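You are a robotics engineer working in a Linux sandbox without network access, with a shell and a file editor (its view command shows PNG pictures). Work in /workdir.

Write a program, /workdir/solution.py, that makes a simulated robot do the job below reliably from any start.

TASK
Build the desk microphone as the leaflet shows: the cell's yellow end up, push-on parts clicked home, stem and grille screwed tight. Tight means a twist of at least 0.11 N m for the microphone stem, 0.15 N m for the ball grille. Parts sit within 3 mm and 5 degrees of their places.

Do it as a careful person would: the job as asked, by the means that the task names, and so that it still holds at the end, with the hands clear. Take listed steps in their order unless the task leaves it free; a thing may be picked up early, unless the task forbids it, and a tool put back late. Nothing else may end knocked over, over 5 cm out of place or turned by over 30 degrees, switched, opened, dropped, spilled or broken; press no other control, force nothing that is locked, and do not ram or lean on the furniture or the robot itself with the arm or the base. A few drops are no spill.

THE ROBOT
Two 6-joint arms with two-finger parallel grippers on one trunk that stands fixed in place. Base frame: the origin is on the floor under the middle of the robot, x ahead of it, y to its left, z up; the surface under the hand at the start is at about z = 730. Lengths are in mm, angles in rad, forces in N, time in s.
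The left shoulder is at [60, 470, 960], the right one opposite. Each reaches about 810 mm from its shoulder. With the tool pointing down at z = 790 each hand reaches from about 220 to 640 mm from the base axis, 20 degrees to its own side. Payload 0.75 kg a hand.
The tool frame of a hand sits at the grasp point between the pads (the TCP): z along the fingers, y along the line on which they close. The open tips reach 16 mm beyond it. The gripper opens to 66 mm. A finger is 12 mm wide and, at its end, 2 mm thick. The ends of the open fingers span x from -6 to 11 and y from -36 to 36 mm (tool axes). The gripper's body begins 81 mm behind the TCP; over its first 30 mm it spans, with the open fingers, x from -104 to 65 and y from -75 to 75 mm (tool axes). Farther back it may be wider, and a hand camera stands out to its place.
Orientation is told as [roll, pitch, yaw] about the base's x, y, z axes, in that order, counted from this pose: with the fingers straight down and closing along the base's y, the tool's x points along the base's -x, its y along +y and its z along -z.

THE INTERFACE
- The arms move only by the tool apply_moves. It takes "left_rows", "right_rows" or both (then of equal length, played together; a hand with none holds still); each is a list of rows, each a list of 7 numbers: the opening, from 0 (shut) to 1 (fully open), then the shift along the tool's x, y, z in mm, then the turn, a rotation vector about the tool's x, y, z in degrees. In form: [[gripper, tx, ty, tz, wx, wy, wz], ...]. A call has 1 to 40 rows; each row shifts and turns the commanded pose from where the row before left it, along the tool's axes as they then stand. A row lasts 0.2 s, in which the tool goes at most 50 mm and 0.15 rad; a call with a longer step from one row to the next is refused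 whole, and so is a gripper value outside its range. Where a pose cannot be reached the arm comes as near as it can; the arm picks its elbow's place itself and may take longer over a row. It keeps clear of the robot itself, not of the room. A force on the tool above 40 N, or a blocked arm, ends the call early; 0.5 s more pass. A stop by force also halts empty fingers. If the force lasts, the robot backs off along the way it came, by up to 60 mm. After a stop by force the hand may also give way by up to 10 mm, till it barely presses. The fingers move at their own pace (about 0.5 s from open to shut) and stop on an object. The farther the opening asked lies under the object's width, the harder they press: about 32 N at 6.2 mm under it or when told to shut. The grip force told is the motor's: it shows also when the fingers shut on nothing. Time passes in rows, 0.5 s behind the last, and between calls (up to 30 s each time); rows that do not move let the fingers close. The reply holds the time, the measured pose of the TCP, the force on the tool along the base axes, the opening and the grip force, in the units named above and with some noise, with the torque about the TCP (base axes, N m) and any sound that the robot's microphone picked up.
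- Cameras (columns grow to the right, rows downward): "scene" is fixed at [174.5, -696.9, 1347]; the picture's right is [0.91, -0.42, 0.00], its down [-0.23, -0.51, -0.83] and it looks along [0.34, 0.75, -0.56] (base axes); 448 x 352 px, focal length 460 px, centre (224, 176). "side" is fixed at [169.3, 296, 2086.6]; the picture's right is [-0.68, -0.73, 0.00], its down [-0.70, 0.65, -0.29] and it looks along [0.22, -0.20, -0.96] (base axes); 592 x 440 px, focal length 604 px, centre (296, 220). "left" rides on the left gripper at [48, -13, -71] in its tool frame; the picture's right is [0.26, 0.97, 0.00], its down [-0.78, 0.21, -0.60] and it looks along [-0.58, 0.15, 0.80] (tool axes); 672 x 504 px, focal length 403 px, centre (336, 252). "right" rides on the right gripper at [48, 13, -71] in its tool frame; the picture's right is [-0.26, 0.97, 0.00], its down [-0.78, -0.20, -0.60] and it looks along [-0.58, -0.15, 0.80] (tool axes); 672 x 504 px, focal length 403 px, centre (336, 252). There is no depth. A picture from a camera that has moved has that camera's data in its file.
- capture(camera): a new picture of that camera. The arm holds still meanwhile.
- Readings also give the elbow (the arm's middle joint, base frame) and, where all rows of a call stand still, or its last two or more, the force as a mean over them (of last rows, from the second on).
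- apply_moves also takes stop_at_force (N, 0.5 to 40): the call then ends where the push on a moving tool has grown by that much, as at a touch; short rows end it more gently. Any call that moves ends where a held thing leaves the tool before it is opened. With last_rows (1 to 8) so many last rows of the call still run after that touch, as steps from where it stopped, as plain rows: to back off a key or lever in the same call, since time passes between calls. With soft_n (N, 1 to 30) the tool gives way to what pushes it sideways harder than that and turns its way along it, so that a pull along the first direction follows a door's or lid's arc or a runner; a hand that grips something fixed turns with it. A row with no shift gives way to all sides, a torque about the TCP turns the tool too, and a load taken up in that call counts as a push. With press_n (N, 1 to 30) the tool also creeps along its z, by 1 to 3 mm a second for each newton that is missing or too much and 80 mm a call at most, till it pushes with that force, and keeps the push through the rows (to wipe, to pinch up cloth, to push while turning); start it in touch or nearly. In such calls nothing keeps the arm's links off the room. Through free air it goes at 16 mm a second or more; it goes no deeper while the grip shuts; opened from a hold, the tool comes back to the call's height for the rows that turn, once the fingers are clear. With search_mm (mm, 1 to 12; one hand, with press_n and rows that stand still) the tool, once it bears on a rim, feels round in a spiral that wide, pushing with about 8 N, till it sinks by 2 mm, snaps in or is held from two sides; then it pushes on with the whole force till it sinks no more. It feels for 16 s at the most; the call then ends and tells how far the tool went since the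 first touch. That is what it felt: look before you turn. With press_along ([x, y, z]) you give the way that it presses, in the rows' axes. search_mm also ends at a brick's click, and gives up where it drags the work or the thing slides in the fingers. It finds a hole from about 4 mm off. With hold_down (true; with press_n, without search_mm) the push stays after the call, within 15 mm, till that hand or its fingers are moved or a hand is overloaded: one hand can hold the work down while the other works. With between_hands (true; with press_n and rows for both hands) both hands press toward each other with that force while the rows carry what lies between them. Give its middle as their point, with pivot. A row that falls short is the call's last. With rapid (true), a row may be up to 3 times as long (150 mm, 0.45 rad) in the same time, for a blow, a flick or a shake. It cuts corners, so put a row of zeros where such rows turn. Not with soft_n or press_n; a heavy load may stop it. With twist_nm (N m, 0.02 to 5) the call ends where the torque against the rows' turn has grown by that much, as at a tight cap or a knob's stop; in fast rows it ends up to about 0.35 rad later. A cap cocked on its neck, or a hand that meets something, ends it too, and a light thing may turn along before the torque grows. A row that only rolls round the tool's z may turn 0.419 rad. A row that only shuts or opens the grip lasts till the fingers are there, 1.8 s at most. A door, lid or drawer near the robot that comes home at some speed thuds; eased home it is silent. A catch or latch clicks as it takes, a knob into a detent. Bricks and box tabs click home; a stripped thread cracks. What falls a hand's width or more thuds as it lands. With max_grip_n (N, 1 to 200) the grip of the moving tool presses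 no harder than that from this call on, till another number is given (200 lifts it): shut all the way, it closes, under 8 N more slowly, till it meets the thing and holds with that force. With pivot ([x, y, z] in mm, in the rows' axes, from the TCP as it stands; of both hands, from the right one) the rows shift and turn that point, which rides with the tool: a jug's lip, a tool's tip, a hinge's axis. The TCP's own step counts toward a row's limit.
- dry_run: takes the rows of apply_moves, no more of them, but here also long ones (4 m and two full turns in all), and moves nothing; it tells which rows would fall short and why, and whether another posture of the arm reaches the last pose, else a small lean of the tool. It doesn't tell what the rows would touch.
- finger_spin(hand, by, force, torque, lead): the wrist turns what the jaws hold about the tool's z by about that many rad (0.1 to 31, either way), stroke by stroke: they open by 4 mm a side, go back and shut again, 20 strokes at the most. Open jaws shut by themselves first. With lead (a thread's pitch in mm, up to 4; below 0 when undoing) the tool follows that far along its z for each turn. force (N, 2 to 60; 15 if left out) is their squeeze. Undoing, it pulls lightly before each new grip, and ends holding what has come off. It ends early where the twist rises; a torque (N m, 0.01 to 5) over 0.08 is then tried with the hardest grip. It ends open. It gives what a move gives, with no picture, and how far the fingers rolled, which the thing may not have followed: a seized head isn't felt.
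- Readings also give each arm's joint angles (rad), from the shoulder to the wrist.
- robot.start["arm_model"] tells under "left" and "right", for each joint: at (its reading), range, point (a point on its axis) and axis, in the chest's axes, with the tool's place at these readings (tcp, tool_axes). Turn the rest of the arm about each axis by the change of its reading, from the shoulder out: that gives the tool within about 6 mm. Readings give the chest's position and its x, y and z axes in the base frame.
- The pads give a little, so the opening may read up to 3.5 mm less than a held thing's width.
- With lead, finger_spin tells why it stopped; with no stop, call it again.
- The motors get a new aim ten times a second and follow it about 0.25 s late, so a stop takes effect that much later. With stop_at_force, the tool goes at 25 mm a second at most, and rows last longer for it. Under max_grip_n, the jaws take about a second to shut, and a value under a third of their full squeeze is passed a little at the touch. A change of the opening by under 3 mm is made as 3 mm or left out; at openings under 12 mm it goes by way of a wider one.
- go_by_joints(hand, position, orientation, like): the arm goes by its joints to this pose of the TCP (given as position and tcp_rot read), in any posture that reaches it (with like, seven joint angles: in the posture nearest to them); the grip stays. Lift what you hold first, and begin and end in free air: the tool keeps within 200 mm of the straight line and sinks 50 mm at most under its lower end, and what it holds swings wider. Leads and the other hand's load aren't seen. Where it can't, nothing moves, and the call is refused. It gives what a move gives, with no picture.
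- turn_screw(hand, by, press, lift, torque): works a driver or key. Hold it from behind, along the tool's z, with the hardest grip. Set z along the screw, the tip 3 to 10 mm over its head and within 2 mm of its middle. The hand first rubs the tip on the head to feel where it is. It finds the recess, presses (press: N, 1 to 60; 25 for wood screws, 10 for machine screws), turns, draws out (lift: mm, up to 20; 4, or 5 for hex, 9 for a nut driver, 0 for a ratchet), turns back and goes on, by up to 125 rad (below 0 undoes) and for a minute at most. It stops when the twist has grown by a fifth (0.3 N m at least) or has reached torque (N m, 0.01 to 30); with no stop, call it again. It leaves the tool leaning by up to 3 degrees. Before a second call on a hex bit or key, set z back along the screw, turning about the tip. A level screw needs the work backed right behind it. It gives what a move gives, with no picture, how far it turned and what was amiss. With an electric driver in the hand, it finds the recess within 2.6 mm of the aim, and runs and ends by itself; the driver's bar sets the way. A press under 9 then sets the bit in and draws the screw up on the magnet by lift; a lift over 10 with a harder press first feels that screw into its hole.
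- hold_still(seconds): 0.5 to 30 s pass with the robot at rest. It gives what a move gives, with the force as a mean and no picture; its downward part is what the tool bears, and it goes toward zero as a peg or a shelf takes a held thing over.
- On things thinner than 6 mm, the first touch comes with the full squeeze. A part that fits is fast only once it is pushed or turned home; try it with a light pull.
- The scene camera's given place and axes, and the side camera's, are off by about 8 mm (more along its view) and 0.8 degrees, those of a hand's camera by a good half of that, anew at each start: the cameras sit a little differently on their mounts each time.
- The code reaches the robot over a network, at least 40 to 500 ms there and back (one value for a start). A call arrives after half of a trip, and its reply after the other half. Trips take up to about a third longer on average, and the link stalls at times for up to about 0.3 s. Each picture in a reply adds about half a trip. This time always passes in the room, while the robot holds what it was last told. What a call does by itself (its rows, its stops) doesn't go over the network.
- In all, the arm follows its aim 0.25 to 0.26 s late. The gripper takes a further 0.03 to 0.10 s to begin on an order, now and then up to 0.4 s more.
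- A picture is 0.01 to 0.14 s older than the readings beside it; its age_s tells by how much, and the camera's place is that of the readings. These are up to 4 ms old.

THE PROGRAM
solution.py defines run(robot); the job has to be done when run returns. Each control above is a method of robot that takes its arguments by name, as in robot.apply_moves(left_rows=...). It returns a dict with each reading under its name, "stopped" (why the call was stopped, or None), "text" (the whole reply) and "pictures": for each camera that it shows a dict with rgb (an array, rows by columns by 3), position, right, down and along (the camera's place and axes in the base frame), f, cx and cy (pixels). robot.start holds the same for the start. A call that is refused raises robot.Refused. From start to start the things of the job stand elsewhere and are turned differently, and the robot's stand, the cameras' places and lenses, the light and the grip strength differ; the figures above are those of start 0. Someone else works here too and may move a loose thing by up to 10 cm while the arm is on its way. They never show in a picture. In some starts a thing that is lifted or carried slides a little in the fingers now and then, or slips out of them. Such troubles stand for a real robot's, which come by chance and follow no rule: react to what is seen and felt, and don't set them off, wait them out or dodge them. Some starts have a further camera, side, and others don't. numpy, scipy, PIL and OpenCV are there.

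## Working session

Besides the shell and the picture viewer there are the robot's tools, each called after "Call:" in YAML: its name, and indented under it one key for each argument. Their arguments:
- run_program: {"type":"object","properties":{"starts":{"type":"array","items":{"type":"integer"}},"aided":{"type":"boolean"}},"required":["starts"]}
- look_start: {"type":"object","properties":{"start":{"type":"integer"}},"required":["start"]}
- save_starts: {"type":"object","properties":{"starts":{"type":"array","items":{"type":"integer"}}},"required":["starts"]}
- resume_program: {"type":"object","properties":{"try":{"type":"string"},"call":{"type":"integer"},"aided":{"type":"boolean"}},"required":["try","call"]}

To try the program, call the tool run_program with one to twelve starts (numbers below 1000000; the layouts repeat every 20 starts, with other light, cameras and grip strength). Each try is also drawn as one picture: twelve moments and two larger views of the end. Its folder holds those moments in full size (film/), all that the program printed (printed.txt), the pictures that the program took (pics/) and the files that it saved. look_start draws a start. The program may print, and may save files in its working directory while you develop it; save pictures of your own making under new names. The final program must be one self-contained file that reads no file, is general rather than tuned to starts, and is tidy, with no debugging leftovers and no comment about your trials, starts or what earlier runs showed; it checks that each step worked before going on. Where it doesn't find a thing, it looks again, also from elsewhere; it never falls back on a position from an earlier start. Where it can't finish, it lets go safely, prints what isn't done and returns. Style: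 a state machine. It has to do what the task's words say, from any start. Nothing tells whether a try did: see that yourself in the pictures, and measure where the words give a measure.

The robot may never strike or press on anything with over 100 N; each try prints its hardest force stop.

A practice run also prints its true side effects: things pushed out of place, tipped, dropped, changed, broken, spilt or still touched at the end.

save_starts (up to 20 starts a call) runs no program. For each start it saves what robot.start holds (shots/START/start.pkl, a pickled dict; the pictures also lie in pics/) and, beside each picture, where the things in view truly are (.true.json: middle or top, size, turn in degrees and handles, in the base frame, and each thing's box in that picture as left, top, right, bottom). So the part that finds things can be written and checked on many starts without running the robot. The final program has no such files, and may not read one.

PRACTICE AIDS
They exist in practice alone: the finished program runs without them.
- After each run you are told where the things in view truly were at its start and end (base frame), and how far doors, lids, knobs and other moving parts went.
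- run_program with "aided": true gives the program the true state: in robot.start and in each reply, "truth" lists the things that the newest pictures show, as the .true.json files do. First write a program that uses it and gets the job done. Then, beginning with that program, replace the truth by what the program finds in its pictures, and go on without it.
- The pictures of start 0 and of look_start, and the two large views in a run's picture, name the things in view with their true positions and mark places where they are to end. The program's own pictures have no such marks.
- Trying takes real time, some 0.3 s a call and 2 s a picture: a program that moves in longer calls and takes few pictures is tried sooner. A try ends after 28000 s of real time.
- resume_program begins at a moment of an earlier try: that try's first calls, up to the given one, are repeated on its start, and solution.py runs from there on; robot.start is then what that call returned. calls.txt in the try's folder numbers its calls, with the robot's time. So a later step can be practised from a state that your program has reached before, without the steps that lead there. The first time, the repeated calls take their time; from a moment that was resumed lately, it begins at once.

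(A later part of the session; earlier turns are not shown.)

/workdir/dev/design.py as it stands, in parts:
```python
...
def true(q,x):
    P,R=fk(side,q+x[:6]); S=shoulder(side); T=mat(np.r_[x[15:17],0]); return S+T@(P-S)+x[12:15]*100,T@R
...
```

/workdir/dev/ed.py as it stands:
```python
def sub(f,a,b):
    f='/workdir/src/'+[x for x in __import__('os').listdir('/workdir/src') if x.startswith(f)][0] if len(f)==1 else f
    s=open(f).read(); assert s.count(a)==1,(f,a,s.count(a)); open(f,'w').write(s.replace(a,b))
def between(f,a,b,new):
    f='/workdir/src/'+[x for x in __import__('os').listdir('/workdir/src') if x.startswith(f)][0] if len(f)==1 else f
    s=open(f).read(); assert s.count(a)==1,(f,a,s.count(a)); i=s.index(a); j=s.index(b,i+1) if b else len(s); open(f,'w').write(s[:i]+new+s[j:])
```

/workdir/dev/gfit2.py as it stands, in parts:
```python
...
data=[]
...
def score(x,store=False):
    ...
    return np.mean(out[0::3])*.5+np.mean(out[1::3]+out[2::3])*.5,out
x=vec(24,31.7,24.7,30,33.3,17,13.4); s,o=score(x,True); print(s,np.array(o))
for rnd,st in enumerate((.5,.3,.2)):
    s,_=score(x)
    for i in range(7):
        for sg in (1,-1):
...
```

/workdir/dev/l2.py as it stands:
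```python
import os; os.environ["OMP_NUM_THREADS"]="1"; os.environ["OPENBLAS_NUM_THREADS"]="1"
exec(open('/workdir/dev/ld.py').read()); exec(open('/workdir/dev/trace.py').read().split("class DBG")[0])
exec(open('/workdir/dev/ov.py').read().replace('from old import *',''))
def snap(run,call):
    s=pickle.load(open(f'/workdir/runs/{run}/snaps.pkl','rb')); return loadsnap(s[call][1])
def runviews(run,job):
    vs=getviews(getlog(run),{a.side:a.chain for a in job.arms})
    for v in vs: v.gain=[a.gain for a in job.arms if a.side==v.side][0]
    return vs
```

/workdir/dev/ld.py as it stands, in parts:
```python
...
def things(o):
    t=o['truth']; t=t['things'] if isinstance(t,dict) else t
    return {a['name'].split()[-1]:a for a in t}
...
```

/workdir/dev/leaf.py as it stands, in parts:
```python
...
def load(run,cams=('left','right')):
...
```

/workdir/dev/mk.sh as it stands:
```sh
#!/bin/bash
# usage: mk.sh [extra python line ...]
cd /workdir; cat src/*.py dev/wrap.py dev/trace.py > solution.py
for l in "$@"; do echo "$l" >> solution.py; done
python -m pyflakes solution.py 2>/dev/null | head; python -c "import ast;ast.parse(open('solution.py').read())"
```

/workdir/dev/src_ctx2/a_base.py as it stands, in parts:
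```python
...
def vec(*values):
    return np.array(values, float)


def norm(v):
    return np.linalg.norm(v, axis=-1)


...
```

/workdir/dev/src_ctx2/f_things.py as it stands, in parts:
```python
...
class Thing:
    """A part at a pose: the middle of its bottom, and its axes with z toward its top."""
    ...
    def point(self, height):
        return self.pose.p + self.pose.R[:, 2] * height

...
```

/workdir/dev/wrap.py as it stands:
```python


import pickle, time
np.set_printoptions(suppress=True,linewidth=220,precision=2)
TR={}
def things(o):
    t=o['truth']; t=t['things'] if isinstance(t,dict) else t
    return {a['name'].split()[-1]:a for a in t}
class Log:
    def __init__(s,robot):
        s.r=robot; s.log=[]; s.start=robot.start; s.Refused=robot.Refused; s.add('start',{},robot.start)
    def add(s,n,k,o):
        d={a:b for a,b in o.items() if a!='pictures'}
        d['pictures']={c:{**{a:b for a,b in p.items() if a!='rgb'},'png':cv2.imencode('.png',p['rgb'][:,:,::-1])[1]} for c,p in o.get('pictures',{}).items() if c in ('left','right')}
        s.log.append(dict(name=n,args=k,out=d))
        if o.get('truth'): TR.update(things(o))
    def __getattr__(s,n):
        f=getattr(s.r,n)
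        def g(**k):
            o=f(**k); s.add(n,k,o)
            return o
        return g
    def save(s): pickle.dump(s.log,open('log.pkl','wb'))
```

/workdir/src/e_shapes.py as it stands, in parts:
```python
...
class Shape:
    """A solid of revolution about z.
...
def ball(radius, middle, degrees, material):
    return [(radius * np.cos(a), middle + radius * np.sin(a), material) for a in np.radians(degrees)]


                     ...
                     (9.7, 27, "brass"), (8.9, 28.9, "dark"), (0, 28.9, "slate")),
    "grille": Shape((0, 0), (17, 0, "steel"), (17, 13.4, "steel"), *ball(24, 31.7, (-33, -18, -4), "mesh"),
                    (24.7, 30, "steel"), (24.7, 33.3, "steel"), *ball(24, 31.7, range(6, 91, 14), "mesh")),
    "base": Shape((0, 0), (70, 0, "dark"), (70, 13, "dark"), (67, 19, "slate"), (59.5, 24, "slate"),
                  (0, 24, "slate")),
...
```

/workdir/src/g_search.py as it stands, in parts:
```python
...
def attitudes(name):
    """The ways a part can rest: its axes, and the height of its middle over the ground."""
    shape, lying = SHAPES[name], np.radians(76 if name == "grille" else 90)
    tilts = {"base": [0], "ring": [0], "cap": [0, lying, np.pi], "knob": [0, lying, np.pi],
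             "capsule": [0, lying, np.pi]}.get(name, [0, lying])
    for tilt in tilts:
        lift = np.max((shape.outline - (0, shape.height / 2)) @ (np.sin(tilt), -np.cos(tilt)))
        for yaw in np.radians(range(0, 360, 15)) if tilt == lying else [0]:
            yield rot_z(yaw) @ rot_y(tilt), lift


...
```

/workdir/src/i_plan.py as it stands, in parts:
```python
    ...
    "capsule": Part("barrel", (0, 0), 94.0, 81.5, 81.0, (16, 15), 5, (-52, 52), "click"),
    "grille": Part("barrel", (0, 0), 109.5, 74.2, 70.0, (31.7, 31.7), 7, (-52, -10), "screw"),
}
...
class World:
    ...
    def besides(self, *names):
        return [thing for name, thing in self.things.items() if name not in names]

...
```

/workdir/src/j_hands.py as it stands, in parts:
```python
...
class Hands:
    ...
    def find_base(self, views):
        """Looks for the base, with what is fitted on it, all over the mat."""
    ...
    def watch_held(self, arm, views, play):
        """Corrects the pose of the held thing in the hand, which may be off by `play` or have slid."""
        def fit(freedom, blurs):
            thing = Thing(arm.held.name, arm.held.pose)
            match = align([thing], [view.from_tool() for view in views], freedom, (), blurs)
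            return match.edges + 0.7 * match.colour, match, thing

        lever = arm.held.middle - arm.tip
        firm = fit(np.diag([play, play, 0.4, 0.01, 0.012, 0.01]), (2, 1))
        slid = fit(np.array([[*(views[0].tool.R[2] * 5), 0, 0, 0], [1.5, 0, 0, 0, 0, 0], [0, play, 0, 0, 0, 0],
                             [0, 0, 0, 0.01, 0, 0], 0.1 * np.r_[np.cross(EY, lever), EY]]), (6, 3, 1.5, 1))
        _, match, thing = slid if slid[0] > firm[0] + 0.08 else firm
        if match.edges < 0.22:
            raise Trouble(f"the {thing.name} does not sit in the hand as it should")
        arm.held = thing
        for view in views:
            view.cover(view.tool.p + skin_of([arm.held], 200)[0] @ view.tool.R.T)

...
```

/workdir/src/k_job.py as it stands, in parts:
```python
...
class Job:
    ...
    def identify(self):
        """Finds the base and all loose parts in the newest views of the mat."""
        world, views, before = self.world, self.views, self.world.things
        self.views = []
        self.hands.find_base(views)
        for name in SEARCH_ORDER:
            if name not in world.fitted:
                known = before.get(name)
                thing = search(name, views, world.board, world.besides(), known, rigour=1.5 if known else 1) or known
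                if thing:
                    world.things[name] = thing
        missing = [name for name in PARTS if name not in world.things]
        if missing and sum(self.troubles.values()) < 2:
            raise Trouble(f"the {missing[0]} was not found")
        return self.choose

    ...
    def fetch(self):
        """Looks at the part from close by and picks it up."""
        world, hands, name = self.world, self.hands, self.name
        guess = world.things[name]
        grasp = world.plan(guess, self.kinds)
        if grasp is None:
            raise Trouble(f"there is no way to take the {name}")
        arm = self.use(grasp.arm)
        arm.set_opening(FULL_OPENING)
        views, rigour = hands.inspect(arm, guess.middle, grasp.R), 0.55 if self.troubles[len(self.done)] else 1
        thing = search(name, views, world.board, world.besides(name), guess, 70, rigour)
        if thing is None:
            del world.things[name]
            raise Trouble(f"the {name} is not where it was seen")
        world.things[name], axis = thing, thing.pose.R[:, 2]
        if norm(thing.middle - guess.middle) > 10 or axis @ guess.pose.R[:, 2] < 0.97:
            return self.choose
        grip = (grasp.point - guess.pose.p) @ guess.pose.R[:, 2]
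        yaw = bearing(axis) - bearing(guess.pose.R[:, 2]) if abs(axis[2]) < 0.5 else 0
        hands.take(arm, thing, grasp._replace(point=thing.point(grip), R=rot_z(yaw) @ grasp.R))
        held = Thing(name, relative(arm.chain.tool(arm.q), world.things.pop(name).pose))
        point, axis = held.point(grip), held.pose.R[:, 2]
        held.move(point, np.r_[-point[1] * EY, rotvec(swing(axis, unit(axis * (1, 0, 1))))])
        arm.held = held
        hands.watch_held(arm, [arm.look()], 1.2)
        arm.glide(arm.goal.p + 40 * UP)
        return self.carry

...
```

View /workdir/v/a.png

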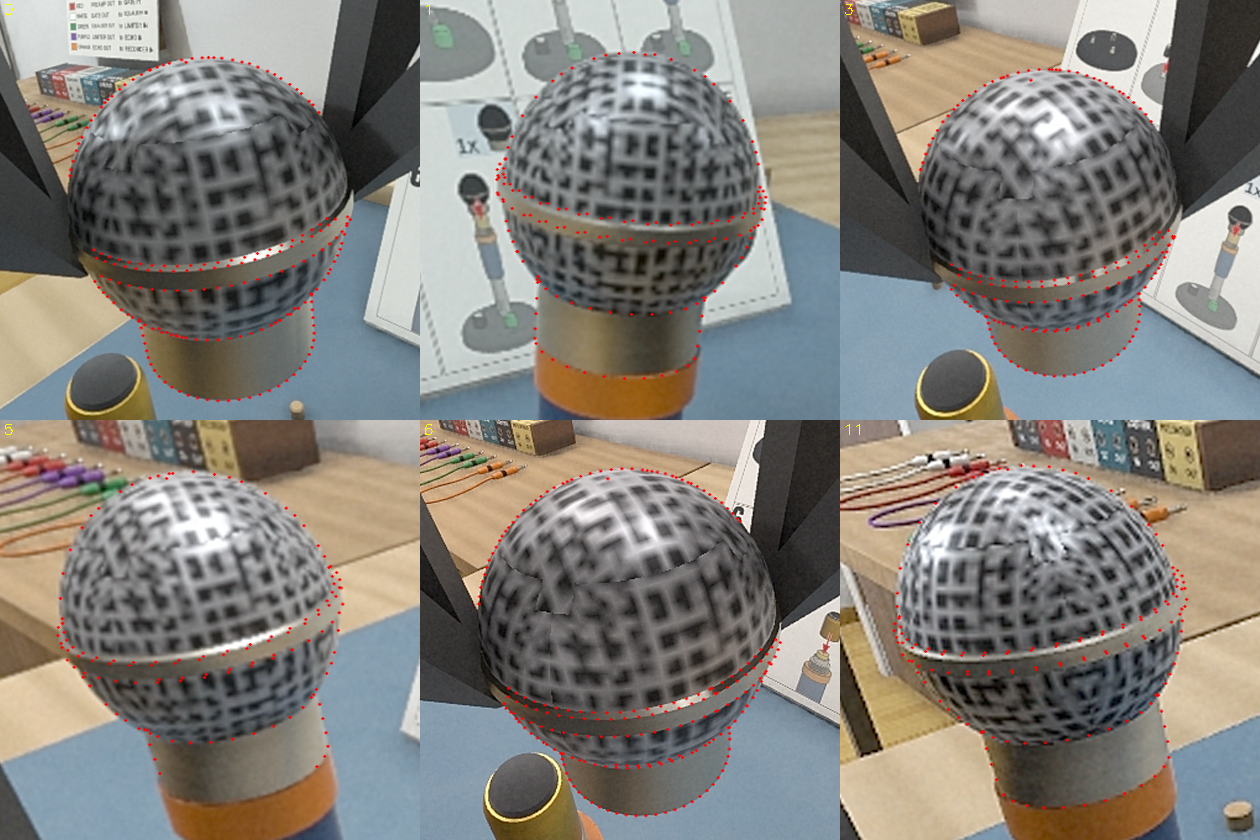

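```bash
cd /workdir; python - <<'E'
import json,glob
for f in glob.glob('/workdir/shots/0/pics/*.true.json')[:1]:
    for t in json.load(open(f))['things']: print(t['name'],t['size'],t.get('foot_top_z'))
E
sed -i 's/^x=vec(24,31.7,24.7,30,33.3,17,13.4)/x=vec(24,30.6,24.9,29.6,32.8,16.5,13.1)/; s/for i in range(7):/for i in range(1,7):/; s/enumerate((.5,.3,.2))/enumerate((.4,.3,.2,.15))/' dev/gfit2.py; python dev/gfit2.py
```

```text
microphone cell [14.0, 14.0, 50.0] [740.0, 790.0]
channel colour ring [35.0, 35.0, 10.0] [740.0, 750.0]
gain wheel knob [22.0, 22.0, 17.0] [740.0, 757.0]
talk button cap [22.0, 22.0, 16.0] [740.0, 756.0]
microphone stem [21.0, 21.0, 72.0] [740.0, 761.0]
microphone barrel [32.0, 32.0, 87.0] [740.0, 772.0]
ball grille [49.0, 49.0, 56.0] [740.0, 795.0]
microphone capsule [24.0, 24.0, 27.0] [740.0, 767.0]
microphone base [140.0, 140.0, 36.0] [740.0, 776.0]
microphone work board [760.0, 530.0, 40.0] [730.0, 770.0]
microphone leaflet [420.0, 193.0, 265.0] [740.0, 1005.0]
0.40566910543174545 [0.49 0.27 0.3  0.51 0.34 0.34 0.5  0.3  0.26 0.51 0.37 0.29 0.48 0.36 0.29 0.53 0.32 0.3  0.49 0.28 0.31]
[24.  30.6 24.9 29.6 32.8 16.5 13.1] 0.4148713883967894 [0.49 0.28 0.31 0.51 0.36 0.33 0.5  0.32 0.28 0.51 0.4  0.31 0.48 0.39 0.31 0.52 0.33 0.31 0.49 0.34 0.32]
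[24.  30.6 24.9 29.6 32.8 16.5 13.1] 0.4243487239710626 [0.49 0.29 0.3  0.51 0.39 0.34 0.51 0.33 0.33 0.51 0.43 0.31 0.48 0.45 0.32 0.52 0.34 0.33 0.49 0.41 0.3 ]
[24.  30.6 24.9 29.6 32.8 16.5 13.1] 0.4287634842245619 [0.49 0.35 0.3  0.51 0.39 0.33 0.51 0.34 0.32 0.51 0.45 0.31 0.48 0.44 0.32 0.52 0.34 0.34 0.49 0.41 0.33]
[24.  30.6 24.9 29.6 32.8 16.5 13.1] 0.43215119298835303 [0.49 0.38 0.31 0.51 0.43 0.33 0.51 0.35 0.33 0.51 0.46 0.31 0.48 0.43 0.33 0.52 0.33 0.35 0.49 0.42 0.33]
```

```bash
cd /workdir; python - <<'E'
s=open('dev/gfit2.py').read().split('x=vec(')[0]
exec(s)
for x in [(24,31,24.7,29.8,33,16.5,13.4),(24,31.2,24.6,30,33,16.5,13.6),(24,31,24.9,30,33.2,16.5,13.5),(24.2,31,24.9,29.9,33.1,16.6,13.3)]:
    score(vec(*x),True); s,o=score(vec(*x),True); print(x,round(s,3),np.mean(o[0::3]).round(3),np.mean(o[1::3]+o[2::3]).round(3),np.mean([Thing('grille',d[1]).point(31.2) for d in data[0::3]],0))
E
```

```text
(24, 31, 24.7, 29.8, 33, 16.5, 13.4) 0.378 0.449 0.307 [1.84 0.25 7.63]
(24, 31.2, 24.6, 30, 33, 16.5, 13.6) 0.349 0.368 0.329 [1.96 0.27 7.82]
(24, 31, 24.9, 30, 33.2, 16.5, 13.5) 0.412 0.482 0.342 [1.8  0.23 7.67]
(24.2, 31, 24.9, 29.9, 33.1, 16.6, 13.3) 0.411 0.462 0.36 [1.57 0.18 8.21]
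```

```bash
cd /workdir; cat > /tmp/e.py <<'E'
exec(open('/workdir/dev/ed.py').read())
between('e','''    "grille": Shape(''','''    "base": Shape(''','''    "grille": Shape((0, 0), (16.5, 0, "steel"), (16.5, 13.3, "steel"), *ball(24, 30.8, range(-38, 0, 9), "mesh"),
                    (24.9, 29.8, "steel"), (24.9, 33, "steel"), (23.9, 33, "steel"),
                    *ball(24, 30.8, range(18, 91, 9), "mesh")),
''')
sub('i','(31.7, 31.7), 7','(31.4, 31.4), 7')
sub('j','firm = fit(np.diag([play, play, 0.4, 0.01, 0.012, 0.01]), (2, 1))','firm = fit(np.diag([play, play, 0.4, 0.01, 0.012, 0.01]), (3, 2, 1))')
E
python /tmp/e.py; time python dev/stest.py 1 $(ls runs | grep -E "^03[478]")
```

```text
034_start0 60: barr 0.27/5 gril 0.21/6 stem 0.30/4 ring 0.54/5 cap 0.47/5 cell 0.39/6 caps 0.27/6 knob 0.40/4
034_start12 60: barr 0.36/5 gril 0.23/5 stem 0.31/3 ring 0.53/5 cap 0.46/5 cell 0.41/6 caps 0.23/7 knob 0.40/4
034_start19 60: barr 0.30/5 gril 0.26/5 stem 0.29/5 ring 0.56/3 cap 0.51/4 cell 0.36/4 caps 0.26/3 knob 0.34/5
034_start3 60: barr 0.25/6 gril 0.24/7 stem 0.29/4 ring 0.57/6 cap 0.49/6 cell 0.37/6 caps 0.36/6 knob 0.47/6
034_start6 60: barr 0.27/4 gril 0.25/4 stem 0.32/4 ring 0.56/3 cap 0.51/5 cell 0.44/4 caps 0.33/4 knob 0.40/5
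034_start8 60: barr 0.30/6 gril 0.25/4 stem 0.31/5 ring 0.60/4 cap 0.48/4 cell 0.29/4 caps 0.32/4 knob 0.31/4
037_start12 60: barr 0.35/4 gril 0.22/5 stem 0.22/6 ring 0.53/5 cap 0.46/4 cell 0.42/5 caps 0.23/6 knob 0.44/4
037_start19 60: barr 0.30/5 gril 0.25/5 stem 0.28/4 ring 0.57/3 cap 0.52/4 cell 0.35/4 caps 0.27/3 knob 0.33/5
037_start21 60: barr 0.29/3 gril 0.23/2 AXIS stem 0.29/2 ring 0.58/1 cap 0.50/2 cell 0.43/2 caps 0.26/2 knob 0.38/2
037_start22 60: barr 0.26/3 gril 0.27/3 stem 0.21/4 ring 0.60/3 cap 0.42/3 cell 0.35/3 caps 0.27/3 knob 0.44/3
037_start24 60: barr 0.25/3 gril 0.24/1 stem 0.24/2 ring 0.42/1 cap 0.50/2 cell 0.42/2 caps 0.31/1 knob 0.39/2
037_start25 60: barr 0.31/4 gril 0.20/6 stem 0.33/6 ring 0.49/4 cap 0.38/4 cell 0.35/4 caps 0.26/5 knob 0.35/5
037_start27 60: AXIS barr 0.32/4 gril 0.23/4 AXIS stem 0.17/3 ring 0.52/5 cap 0.48/5 cell 0.40/5 caps 0.28/5 knob 0.40/5
038_start10 60: barr 0.34/6 gril 0.21/7 stem 0.23/5 ring 0.52/6 cap 0.49/6 cell 0.38/7 caps 0.28/7 knob 0.43/6
038_start11 60: barr 0.27/4 gril 0.23/3 stem 0.19/5 ring 0.57/3 cap 0.51/4 cell 0.44/4 caps 0.37/3 knob 0.41/3
038_start13 60: AXIS barr 0.24/2 gril 0.20/3 AXIS stem 0.30/2 ring 0.54/3 cap 0.54/2 cell 0.36/2 caps 0.32/3 knob 0.41/2
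038_start14 60: barr 0.26/2 gril 0.24/2 AXIS stem 0.23/5 ring 0.61/2 cap 0.54/2 cell 0.38/3 caps 0.35/2 knob 0.48/3
038_start15 60: barr 0.33/3 gril 0.22/1 AXIS stem 0.20/7 ring 0.52/3 cap 0.46/2 cell 0.38/2 caps 0.26/1 knob 0.33/2
038_start16 60: barr 0.31/4 gril 0.25/4 stem 0.28/4 ring 0.61/4 cap 0.44/5 cell 0.35/4 caps 0.24/4 knob 0.34/4
038_start9 60: barr 0.24/8 gril 0.22/7 AXIS stem 0.27/11 !!11 ring 0.57/7 cap 0.49/7 cell 0.37/8 caps 0.31/7 knob 0.48/7
real	4m24.983s
user	8m38.138s
sys	0m1.699s
```

```bash
cd /workdir; cat > /tmp/e.py <<'E'
exec(open('/workdir/dev/ed.py').read())
sub('g','''    tilts = {"base": [0], "ring": [0], "cap": [0, lying, np.pi], "knob": [0, lying, np.pi],
             "capsule": [0, lying, np.pi]}.get(name, [0, lying])
    for tilt in tilts:
''','''    count = 1 if name in ("base", "ring") else 2 if name in ("stem", "barrel", "grille") else 3
    for tilt in (0, lying, np.pi)[:count]:
''')
sub('k','''        if grasp is None:
            raise''','''        if grasp is None:
            del world.things[name]
            raise''')
sub('k','''        self.hands.find_base(views)
''','''        self.hands.find_base(views)
        if "base" in before and norm(world.things["base"].middle - before["base"].middle) > 20:
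            world.berth = None
''')
E
python /tmp/e.py; grep -n "def find_base" -A16 src/j_hands.py | grep -n "world.things"; sed -n '/def choose_berth/,/shifts = np/p' src/i_plan.py
```

```text
4:41-            world.things["base"] = base
12:49-        bases += [Thing("base", world.things["base"].pose)] if "base" in world.things else []
16:53-        world.things = {"base": base}
    def choose_berth(self):
        """Where the stud is to be, so that the builder's hand can stand upright over it and the other can help."""
        self.builder = min(self.arms, key=lambda arm: sum(norm(self.things[name].middle - arm.chain.shoulder)
                                                          for name in ("stem", "barrel")))
        centres = GRID[::2, ::2][(self.board.inset[::2, ::2] >= BASE_RADIUS) & (GRID[::2, ::2, 0] > TRUNK_FRONT + 85)]
        shifts = np.vstack([np.zeros(2), centres - self.things["base"].pose.p[:2]])
```

```bash
cd /workdir; cat > /tmp/e.py <<'E'
exec(open('/workdir/dev/ed.py').read())
sub('k','''        if "base" in before and norm(world.things["base"].middle - before["base"].middle) > 20:
''','''        if before and norm(world.things["base"].middle - before["base"].middle) > 20:
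''')
sub('k','world, views, before = self.world, self.views, self.world.things','world, views, before = self.world, self.views, dict(self.world.things)')
sub('i','''        self.builder = min(self.arms, key=lambda arm: sum(norm(self.things[name].middle - arm.chain.shoulder)
                                                          for name in ("stem", "barrel")))
''','''        long_parts = [thing for thing in self.besides() if thing.name in ("stem", "barrel")]
        self.builder = min(self.arms, key=lambda arm: sum(norm(t.middle - arm.chain.shoulder) for t in long_parts))
''')
E
python /tmp/e.py; dev/mk.sh
```

```text
(no output)
```

Call:
run_program:
  starts: [17,18,39,41,20,23,28]
  aided: true

```text
start 17: the program ran to its end; ended at 1428 s after 1117 calls; force stops 0; side effects: none; picture: runs/039_start17/film.png
truly, at the start (base frame, mm): microphone cell middle [335.0, 12.0, 765.0], turned 163.0 degrees; channel colour ring middle [501.0, -388.0, 745.0], turned -66.0 degrees; gain wheel knob middle [526.0, 166.0, 748.0], turned -60.0 degrees; talk button cap middle [317.0, -81.0, 748.0], turned 135.0 degrees; microphone stem middle [447.0, 238.0, 750.0], turned 39.0 degrees; microphone barrel middle [413.0, 169.0, 756.0], turned -43.0 degrees; ball grille middle [375.0, -224.0, 768.0], turned -100.0 degrees; microphone capsule middle [299.0, -39.0, 753.0], turned -105.0 degrees; microphone base middle [423.0, -100.0, 758.0], turned -90.0 degrees; microphone work board middle [478.0, -100.0, 750.0], turned -90.0 degrees; microphone leaflet middle [642.0, -100.0, 873.0], turned -90.0 degrees
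truly, at the end (base frame, mm): microphone cell middle [313.0, 34.0, 894.0], turned 179.0 degrees; channel colour ring middle [313.0, 35.0, 890.0], turned 102.0 degrees; gain wheel knob middle [273.0, -2.0, 774.0], turned -104.0 degrees; talk button cap middle [327.0, -19.0, 773.0], turned 91.0 degrees; microphone stem middle [313.0, 33.0, 800.0], turned -13.0 degrees; microphone barrel middle [313.0, 34.0, 869.0], turned 55.0 degrees; ball grille middle [313.0, 35.0, 923.0], turned -53.0 degrees; microphone capsule middle [313.0, 35.0, 919.0], turned -172.0 degrees
The microphone is built.

start 18: the program ran to its end; ended at 1106 s after 863 calls; force stops 0; side effects: none; picture: runs/039_start18/film.png
truly, at the start (base frame, mm): microphone cell middle [361.0, -104.0, 765.0], turned -111.0 degrees; channel colour ring middle [483.0, -188.0, 745.0], turned -72.0 degrees; gain wheel knob middle [344.0, 238.0, 748.0], turned 5.0 degrees; talk button cap middle [419.0, 227.0, 748.0], turned -32.0 degrees; microphone stem middle [464.0, 298.0, 750.0], turned -66.0 degrees; microphone barrel middle [296.0, 318.0, 756.0], turned -127.0 degrees; ball grille middle [373.0, -174.0, 768.0], turned -101.0 degrees; microphone capsule middle [346.0, -68.0, 753.0], turned 178.0 degrees; microphone base middle [373.0, 100.0, 758.0], turned -90.0 degrees; microphone work board middle [428.0, 100.0, 750.0], turned -90.0 degrees; microphone leaflet middle [592.0, 100.0, 873.0], turned -90.0 degrees
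truly, at the end (base frame, mm): microphone cell middle [279.0, 38.0, 893.0], turned -132.0 degrees; channel colour ring middle [279.0, 37.0, 889.0], turned -88.0 degrees; gain wheel knob middle [247.0, 79.0, 774.0], turned -25.0 degrees; talk button cap middle [227.0, 27.0, 773.0], turned -153.0 degrees; microphone stem middle [280.0, 37.0, 800.0], turned -3.0 degrees; microphone barrel middle [280.0, 38.0, 868.0], turned 108.0 degrees; ball grille middle [280.0, 39.0, 922.0], turned 83.0 degrees; microphone capsule middle [280.0, 39.0, 918.0], turned 52.0 degrees
The microphone is built.

start 39: the program ran to its end; ended at 671 s after 412 calls; force stops 0; side effects: none; picture: runs/039_start39/film.png
truly, at the start (base frame, mm): microphone cell middle [351.0, 60.0, 765.0], turned 163.0 degrees; channel colour ring middle [422.0, -234.0, 745.0], turned 149.0 degrees; gain wheel knob middle [375.0, 342.0, 741.0], turned 2.0 degrees; talk button cap middle [450.0, 184.0, 748.0], turned -153.0 degrees; microphone stem middle [508.0, 216.0, 750.0], turned 91.0 degrees; microphone barrel middle [430.0, 262.0, 756.0], turned 39.0 degrees; ball grille middle [505.0, -243.0, 768.0], turned -85.0 degrees; microphone capsule middle [405.0, -404.0, 753.0], turned 150.0 degrees; microphone base middle [423.0, -50.0, 758.0], turned -90.0 degrees; microphone work board middle [478.0, -50.0, 750.0], turned -90.0 degrees; microphone leaflet middle [642.0, -50.0, 873.0], turned -90.0 degrees
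truly, at the end (base frame, mm): microphone cell middle [319.0, 203.0, 765.0], turned -166.0 degrees; channel colour ring middle [422.0, -234.0, 745.0], turned 149.0 degrees; gain wheel knob middle [391.0, 168.0, 751.0], turned -180.0 degrees; talk button cap middle [270.0, -6.0, 773.0], turned 106.0 degrees; microphone stem middle [485.0, 164.0, 751.0], turned 159.0 degrees; microphone barrel middle [418.0, 278.0, 756.0], turned 128.0 degrees; ball grille middle [505.0, -243.0, 768.0], turned -85.0 degrees; microphone capsule middle [405.0, -404.0, 753.0], turned 150.0 degrees
Stopped because the knob takes too many tries. Not done: knob, stem, barrel, cell, ring, capsule, grille.

start 41: the program ran to its end; ended at 1229 s after 903 calls; force stops 0; side effects: none; picture: runs/039_start41/film.png
truly, at the start (base frame, mm): microphone cell middle [501.0, -209.0, 765.0], turned -35.0 degrees; channel colour ring middle [339.0, -434.0, 745.0], turned 14.0 degrees; gain wheel knob middle [424.0, 266.0, 748.0], turned -56.0 degrees; talk button cap middle [378.0, 150.0, 748.0], turned 151.0 degrees; microphone stem middle [535.0, 208.0, 750.0], turned -117.0 degrees; microphone barrel middle [303.0, 257.0, 756.0], turned -4.0 degrees; ball grille middle [315.0, -235.0, 768.0], turned -74.0 degrees; microphone capsule middle [293.0, -88.0, 753.0], turned 137.0 degrees; microphone base middle [423.0, -100.0, 758.0], turned -90.0 degrees; microphone work board middle [478.0, -100.0, 750.0], turned -90.0 degrees; microphone leaflet middle [642.0, -100.0, 873.0], turned -90.0 degrees
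truly, at the end (base frame, mm): microphone cell middle [335.0, 67.0, 893.0], turned 86.0 degrees; channel colour ring middle [336.0, 67.0, 889.0], turned -165.0 degrees; gain wheel knob middle [297.0, 28.0, 774.0], turned -160.0 degrees; talk button cap middle [351.0, 15.0, 773.0], turned 47.0 degrees; microphone stem middle [335.0, 66.0, 800.0], turned 39.0 degrees; microphone barrel middle [335.0, 66.0, 868.0], turned -93.0 degrees; ball grille middle [335.0, 67.0, 922.0], turned -145.0 degrees; microphone capsule middle [335.0, 67.0, 918.0], turned -171.0 degrees
The microphone is built.

start 20: the program ran to its end; ended at 1004 s after 822 calls; force stops 0; side effects: none; picture: runs/039_start20/film.png
truly, at the start (base frame, mm): microphone cell middle [504.0, -329.0, 765.0], turned 100.0 degrees; channel colour ring middle [367.0, -157.0, 745.0], turned 122.0 degrees; gain wheel knob middle [432.0, 282.0, 748.0], turned -44.0 degrees; talk button cap middle [339.0, 24.0, 748.0], turned -111.0 degrees; microphone stem middle [364.0, 361.0, 750.0], turned 39.0 degrees; microphone barrel middle [356.0, 130.0, 756.0], turned 9.0 degrees; ball grille middle [572.0, -218.0, 768.0], turned -110.0 degrees; microphone capsule middle [393.0, -57.0, 753.0], turned 159.0 degrees; microphone base middle [473.0, 50.0, 758.0], turned -90.0 degrees; microphone work board middle [528.0, 50.0, 750.0], turned -90.0 degrees; microphone leaflet middle [692.0, 50.0, 873.0], turned -90.0 degrees
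truly, at the end (base frame, mm): microphone cell middle [353.0, 66.0, 893.0], turned -162.0 degrees; channel colour ring middle [352.0, 66.0, 889.0], turned -143.0 degrees; gain wheel knob middle [299.0, 74.0, 774.0], turned 18.0 degrees; talk button cap middle [321.0, 22.0, 773.0], turned 115.0 degrees; microphone stem middle [353.0, 66.0, 800.0], turned 19.0 degrees; microphone barrel middle [353.0, 66.0, 868.0], turned 86.0 degrees; ball grille middle [354.0, 65.0, 922.0], turned -137.0 degrees; microphone capsule middle [353.0, 65.0, 918.0], turned 84.0 degrees
The microphone is built.

start 23: the program ran to its end; ended at 1352 s after 1039 calls; force stops 0; side effects: none; picture: runs/039_start23/film.png
truly, at the start (base frame, mm): microphone cell middle [360.0, -150.0, 765.0], turned 176.0 degrees; channel colour ring middle [468.0, -262.0, 745.0], turned 94.0 degrees; gain wheel knob middle [487.0, 57.0, 748.0], turned -53.0 degrees; talk button cap middle [364.0, -74.0, 748.0], turned 66.0 degrees; microphone stem middle [353.0, 307.0, 750.0], turned -121.0 degrees; microphone barrel middle [442.0, 128.0, 756.0], turned 8.0 degrees; ball grille middle [556.0, -270.0, 768.0], turned 96.0 degrees; microphone capsule middle [510.0, -390.0, 753.0], turned -26.0 degrees; microphone base middle [473.0, -50.0, 758.0], turned -90.0 degrees; microphone work board middle [528.0, -50.0, 750.0], turned -90.0 degrees; microphone leaflet middle [692.0, -50.0, 873.0], turned -90.0 degrees
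truly, at the end (base frame, mm): microphone cell middle [341.0, 58.0, 893.0], turned 140.0 degrees; channel colour ring middle [341.0, 59.0, 889.0], turned -18.0 degrees; gain wheel knob middle [289.0, 69.0, 774.0], turned -172.0 degrees; talk button cap middle [308.0, 17.0, 773.0], turned 82.0 degrees; microphone stem middle [342.0, 59.0, 800.0], turned -1.0 degrees; microphone barrel middle [342.0, 59.0, 868.0], turned 120.0 degrees; ball grille middle [341.0, 58.0, 922.0], turned 174.0 degrees; microphone capsule middle [341.0, 58.0, 918.0], turned -39.0 degrees
The microphone is built.

start 28: the program ran to its end; ended at 1338 s after 905 calls; force stops 0; side effects: none; picture: runs/039_start28/film.png
truly, at the start (base frame, mm): microphone cell middle [422.0, -274.0, 765.0], turned -163.0 degrees; channel colour ring middle [307.0, -46.0, 745.0], turned 21.0 degrees; gain wheel knob middle [374.0, 242.0, 748.0], turned 15.0 degrees; talk button cap middle [316.0, 81.0, 748.0], turned 116.0 degrees; microphone stem middle [302.0, 349.0, 750.0], turned 125.0 degrees; microphone barrel middle [469.0, 441.0, 756.0], turned -153.0 degrees; ball grille middle [505.0, -196.0, 768.0], turned 141.0 degrees; microphone capsule middle [486.0, -269.0, 753.0], turned 73.0 degrees; microphone base middle [423.0, 100.0, 758.0], turned -90.0 degrees; microphone work board middle [478.0, 100.0, 750.0], turned -90.0 degrees; microphone leaflet middle [642.0, 100.0, 873.0], turned -90.0 degrees
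truly, at the end (base frame, mm): microphone cell middle [304.0, 75.0, 893.0], turned -28.0 degrees; channel colour ring middle [304.0, 74.0, 889.0], turned -100.0 degrees; gain wheel knob middle [258.0, 100.0, 774.0], turned 37.0 degrees; talk button cap middle [260.0, 44.0, 773.0], turned -154.0 degrees; microphone stem middle [305.0, 74.0, 800.0], turned 5.0 degrees; microphone barrel middle [305.0, 75.0, 868.0], turned -86.0 degrees; ball grille middle [304.0, 75.0, 922.0], turned -153.0 degrees; microphone capsule middle [304.0, 75.0, 918.0], turned 23.0 degrees; microphone base middle [283.0, 73.0, 758.0], turned -88.0 degrees
The microphone is built.
```

```bash
cd /workdir; dev/sum.sh 039 | cut -c1-700
```

```text
--- 039_start17
| cap@60: F D | cell@95: F D | capsule@131: F [149 the left hand has not got hold of the capsule] R SV F D | @213: drag [237 the right arm was stopped: stopped in row 4 (right hand): the held thing left the tool; the commanded pose is now the measured one] R SV | cap@267: F O C | knob@309: F O C | stem@362: F D F O S C | barrel@496: F D F F D F O C | cell@628: F O C | ring@690: F O C ST C | capsule@768: F O C P C | grille@863: F O S C ST C finish t=1422 n=1114
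   END cap:z+0 knob:z+0 stem:z+0 barrel:z+1,xy+0+1,t1 cell:z+1,t1 ring:z+1,t1 capsule:z+1,t1 grille:z+1,xy+0+2,t1
--- 039_start18
| @60: drag | cap@90: F O C | knob@139: F O C | stem@190: F D F D F O S C | barrel@361: F F D F O C | cell@459: F O C | ring@510: F O C | capsule@564: F O C P C | grille@647: F F F F F F D F O S C finish t=1099 n=860
   END cap:z+0 knob:z+0 stem:z+0 barrel:z+0,xy+0+1,t1 cell:z+0,t1 ring:z+0,t1 capsule:z+0,t1 grille:z+0,xy+0+2,t1
--- 039_start20
| cap@60: F D | barrel@97: F F D | @139: drag | cap@168: F O C | knob@216: F O C P C | stem@297: F D F O S C | barrel@424: F O C | cell@474: F O C | ring@523: F O C | capsule@581: F O C P C | grille@664: F O S C finish t=997 n=819
   END cap:z+0 knob:z+0 stem:z+0 barrel:z+0,xy+0+0,t1 cell:z+0,t1 ring:z+0,t1 capsule:z+0,t1 grille:z+0,xy+1-1,t1
--- 039_start23
| cap@60: F D | knob@99: F D | @136: drag | cap@168: F O C | knob@217: F O C P C | stem@302: F F D F O S C | barrel@445: F F D [468 the left arm was stopped: stopped in row 1 (left hand): the held thing left the tool; the commanded pose is now the measured one] R SV F D F O C | cell@580: F O C | ring@632: F O C | capsule@685: F O C P C | grille@772: F F F [800 the right arm was stopped: stopped in row 3 (right hand): the held thing left the tool; the commanded pose is now the measured one] R SV F O S C ST C finish t=1345 n=1036
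   END cap:z+0 knob:z+0 stem:z+0 barrel:z+0,xy+0+0,t1 cell:z+0,t1 ring:z+0,t1 capsule:z+0,t1 grille:z+0,xy-1-1,t1
--- 039_start28
| cap@60: F D | @98: drag | cap@130: F O C | knob@177: F O C | stem@228: F D F D F O S C | barrel@389: F F D F O C | cell@477: F O C | ring@534: F O C | capsule@586: F O C P C | grille@681: F O S C ST C finish t=1330 n=902
   END cap:z+0 knob:z+0 stem:z+0 barrel:z+0,xy+0+1,t1 cell:z+0,t1 ring:z+0,t1 capsule:z+0,t1 grille:z+0,xy-1+1,t1
--- 039_start39
| cell@60: F D | @94: drag | cap@126: F O C | knob@172: F [177 the knob is not where it was seen] R SV F F [210 there is no way to take the knob] R SV F O D F D F F F F F F F F F F F F F
   END cap:z+0 knob:z-23,t90 stem:z-49,t90 barrel:z-112,xy-67+114,t90 cell:z-128 ring:z-144 capsule:z-165 grille:z-154,xy+20-407
--- 039_start41
| @60: drag | cap@92: F [107 the left hand has not got hold of the cap] R SV F O C | knob@185: F O C P C | stem@263: F F D F O S C | barrel@393: F D F F D F O C | cell@520: F O C | ring@576: F O C | capsule@631: F O C P C | grille@717: F O O S C finish t=1222 n=900
   END cap:z+0 knob:z+0 stem:z+0 barrel:z+0,xy+0+0 cell:z+0 ring:z+0 capsule:z+0 grille:z+0,xy+0+1
```

```bash
cd /workdir; awk '$1>=172' runs/039_start39/dbg.txt | grep -E "search knob|plan knob|dest|TROUBLE|shut|push|align\(hand" | cut -c1-170 | head -60
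```

```text
 172   plan knob left cost 2.9 lean 40 open 38 q [-0.04  0.53  2.26  1.29  0.74 -2.65] 
 177   search knob NONE 0.14040532990040297 true [375. 342. 741.] tilt 90 yaw 2.0 
 177   !! TROUBLE the knob is not where it was seen @ fetch
 204   search knob [370.7 342.8 740.8] ax [-0.013  1.    -0.003] e0.49 c0.73 n134 m0.29 true [375. 342. 741.] tilt 90 yaw 2.0 (3.8s)
 204   plan knob left cost 3.0 lean 40 open 38 q [-0.04  0.55  2.24  1.24  0.76 -2.64] 
 210   search knob [387.2 271.3 750.7] ax [0. 0. 1.] e0.24 c0.72 n66 m0.12 true [375. 342. 741.] tilt 90 yaw 2.0 
 210   plan knob NONE 
 210   !! TROUBLE there is no way to take the knob @ fetch
 237   search knob [370.3 342.8 741.5] ax [-0.024  1.     0.001] e0.55 c0.76 n139 m0.34 true [375. 342. 741.] tilt 90 yaw 2.0 (4.2s)
 237   plan knob left cost 2.9 lean 40 open 38 q [-0.04  0.54  2.25  1.25  0.76 -2.64] 
 243   search knob [371.3 343.2 740.4] ax [-0.043  0.999 -0.002] e0.52 c0.32 n186 m0.14 true [375. 342. 741.] tilt 90 yaw 2.0 
 253   shut l knob at [371.6 343.8 739.5] F[-1.8  0.9  3.3] w20.2 grip 32.8 
 254   align(hand) x1 knob [ 1.1  0.3 10.2] ax [ 0.767 -0.002 -0.641] moved [-0.9  0.3 -0.3] e0.57 c0.21 n120 m0.10 true [-0.7  3.6 11.2] 
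 254   align(hand) x1 knob [1.2 0.3 9.9] ax [ 0.767 -0.002 -0.641] moved [-0.8  0.3 -0.5] e0.58 c0.21 n121 m0.10 true [-0.7  3.6 11.2] 
 255   dest seat [237.1  42.5 777.4] cost 1.2 slant 50 
 259   align(hand) x1 knob [ 2.2  0.3 10.4] ax [ 0.799 -0.006 -0.601] moved [1.1 0.  0.2] e0.51 c0.99 n234 m0.44 true [ 1.3 -2.9  6.6] 
 259   align(hand) x1 knob [2.9 0.2 9.2] ax [ 0.799 -0.004 -0.601] moved [ 1.8 -0.1 -1. ] e0.56 c0.99 n236 m0.49 true [ 1.3 -2.9  6.6] 
 279   push l 4N miss [1.1 1.  7. ] n14 clicks 1 F[-2.3  1.8  9.1] w19.9 
 281   dest lay [388.  168.  752.9] cost 12.6 slant 53 
 283   align(hand) x1 knob [ 2.1  0.4 10.3] ax [ 0.802 -0.01  -0.597] moved [-0.1  0.1 -0.1] e0.49 c0.32 n119 m0.13 true [ 5.3 -3.5  7.9] 
 283   align(hand) x1 knob [3.  0.2 9.1] ax [ 0.794 -0.006 -0.608] moved [ 0.8 -0.1 -1.3] e0.62 c0.32 n118 m0.16 true [ 5.3 -3.5  7.9] 
 296   push l 4N miss [ 0.2 -0.8  7.7] n5 clicks 1 F[-0.8  3.  15.1] w19.9 
 299   plan knob left cost 12.3 lean 0 open 38 q [ 0.73  0.65  1.66  0.08  0.82 -0.85] 
 304   search knob [388.  165.3 751.5] ax [ 0.012 -1.     0.008] e0.60 c0.96 n163 m0.49 true [392. 164. 751.] tilt 90 yaw -179.0 
 319   shut l knob at [386.9 164.8 751.5] F[ 1.2 -0.9  0.1] w20.2 grip 32.9 
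 320   align(hand) x1 knob [ 3.7  0.  10.3] ax [-1.    -0.001 -0.012] moved [ 0.2  0.  -0.5] e0.62 c0.91 n108 m0.45 true [ 2.5  3.4 11.1] 
 320   align(hand) x1 knob [ 3.8 -0.  10.1] ax [-1.    -0.    -0.015] moved [ 0.3 -0.  -0.7] e0.64 c0.91 n108 m0.45 true [ 2.5  3.4 11.1] 
 321   dest lay [388.  168.  752.9] cost 12.3 slant -89 
 322   align(hand) x1 knob [ 3.8 -0.  10.2] ax [-1.    -0.003 -0.015] moved [ 0.  -0.  -0.1] e0.68 c0.98 n109 m0.52 true [ 2.   3.  11.4] 
 322   align(hand) x1 knob [ 3.8 -0.  10.1] ax [-1.    -0.001 -0.016] moved [ 0.  -0.  -0.2] e0.68 c0.98 n108 m0.52 true [ 2.   3.  11.4] 
 334   push l 4N miss [-0.1  0.1  8.5] n5 clicks 1 F[-0.9  1.2  8.4] w20.2 
 337   plan knob left cost 2.2 lean 40 open 38 q [ 0.9   1.01  1.08 -0.32  1.61  2.57] 
 342   search knob [387.7 173.2 750.6] ax [0. 0. 1.] e0.32 c0.68 n201 m0.19 true [391. 168. 751.] tilt 90 yaw -180.0 
 342   plan knob left cost 0.8 lean 0 open 38 q [ 0.71  0.63  1.68  0.08  0.81 -0.08] 
 347   search knob [387.9 169.5 751.6] ax [-0.002 -1.     0.011] e0.56 c0.98 n160 m0.46 true [391. 168. 751.] tilt 90 yaw -180.0 
 347   plan knob left cost 2.2 lean 40 open 38 q [ 0.9   1.01  1.09 -0.33  1.61  2.57] 
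 352   search knob [387.6 173.6 750.5] ax [0. 0. 1.] e0.33 c0.67 n202 m0.19 true [391. 168. 751.] tilt 90 yaw -180.0 
 352   plan knob left cost 0.8 lean 0 open 38 q [ 0.71  0.63  1.68  0.08  0.81 -0.08] 
 357   search knob [388.  169.6 751.2] ax [ 0.002 -1.     0.018] e0.59 c0.97 n159 m0.49 true [391. 168. 751.] tilt 90 yaw -180.0 
 357   plan knob left cost 2.2 lean 40 open 38 q [ 0.9   1.01  1.09 -0.32  1.61  2.57] 
 362   search knob [387.7 173.4 750.4] ax [0. 0. 1.] e0.32 c0.68 n203 m0.19 true [391. 168. 751.] tilt 90 yaw -180.0 
 362   plan knob left cost 0.8 lean 0 open 38 q [ 0.71  0.63  1.68  0.08  0.81 -0.08] 
 367   search knob [388.1 169.6 751. ] ax [-0.    -1.     0.013] e0.58 c0.98 n158 m0.48 true [391. 168. 751.] tilt 90 yaw -180.0 
 367   plan knob left cost 2.2 lean 40 open 38 q [ 0.9   1.01  1.09 -0.32  1.61  2.57] 
 372   search knob [387.7 173.9 750. ] ax [0. 0. 1.] e0.33 c0.67 n203 m0.20 true [391. 168. 751.] tilt 90 yaw -180.0 
 372   plan knob left cost 0.8 lean 0 open 38 q [ 0.71  0.63  1.68  0.08  0.81 -0.08] 
 377   search knob [388.1 169.6 751.1] ax [ 0.005 -1.     0.018] e0.58 c0.97 n157 m0.47 true [391. 168. 751.] tilt 90 yaw -180.0 
 377   plan knob left cost 2.2 lean 40 open 38 q [ 0.9   1.01  1.08 -0.32  1.61  2.57] 
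 382   search knob [387.7 172.8 750.7] ax [0. 0. 1.] e0.35 c0.67 n203 m0.20 true [391. 168. 751.] tilt 90 yaw -180.0 
 382   plan knob left cost 0.8 lean 0 open 38 q [ 0.71  0.63  1.68  0.08  0.81 -0.08] 
 387   search knob [388.2 169.2 750.4] ax [ 0.007 -1.     0.013] e0.60 c0.98 n160 m0.50 true [391. 168. 751.] tilt 90 yaw -180.0 
 387   plan knob left cost 2.1 lean 40 open 38 q [ 0.9   1.02  1.08 -0.32  1.61  2.57] 
 392   search knob [387.6 173.2 750.5] ax [0. 0. 1.] e0.33 c0.68 n202 m0.19 true [391. 168. 751.] tilt 90 yaw -180.0 
 392   plan knob left cost 0.8 lean 0 open 38 q [ 0.71  0.63  1.68  0.08  0.81 -0.08] 
 397   search knob [387.9 169.5 751.2] ax [ 0.    -1.     0.013] e0.58 c0.97 n159 m0.47 true [391. 168. 751.] tilt 90 yaw -180.0 
 397   plan knob left cost 2.2 lean 40 open 38 q [ 0.9   1.01  1.09 -0.32  1.61  2.57] 
 402   search knob [387.9 173.3 750.8] ax [0. 0. 1.] e0.32 c0.67 n202 m0.19 true [391. 168. 751.] tilt 90 yaw -180.0 
```

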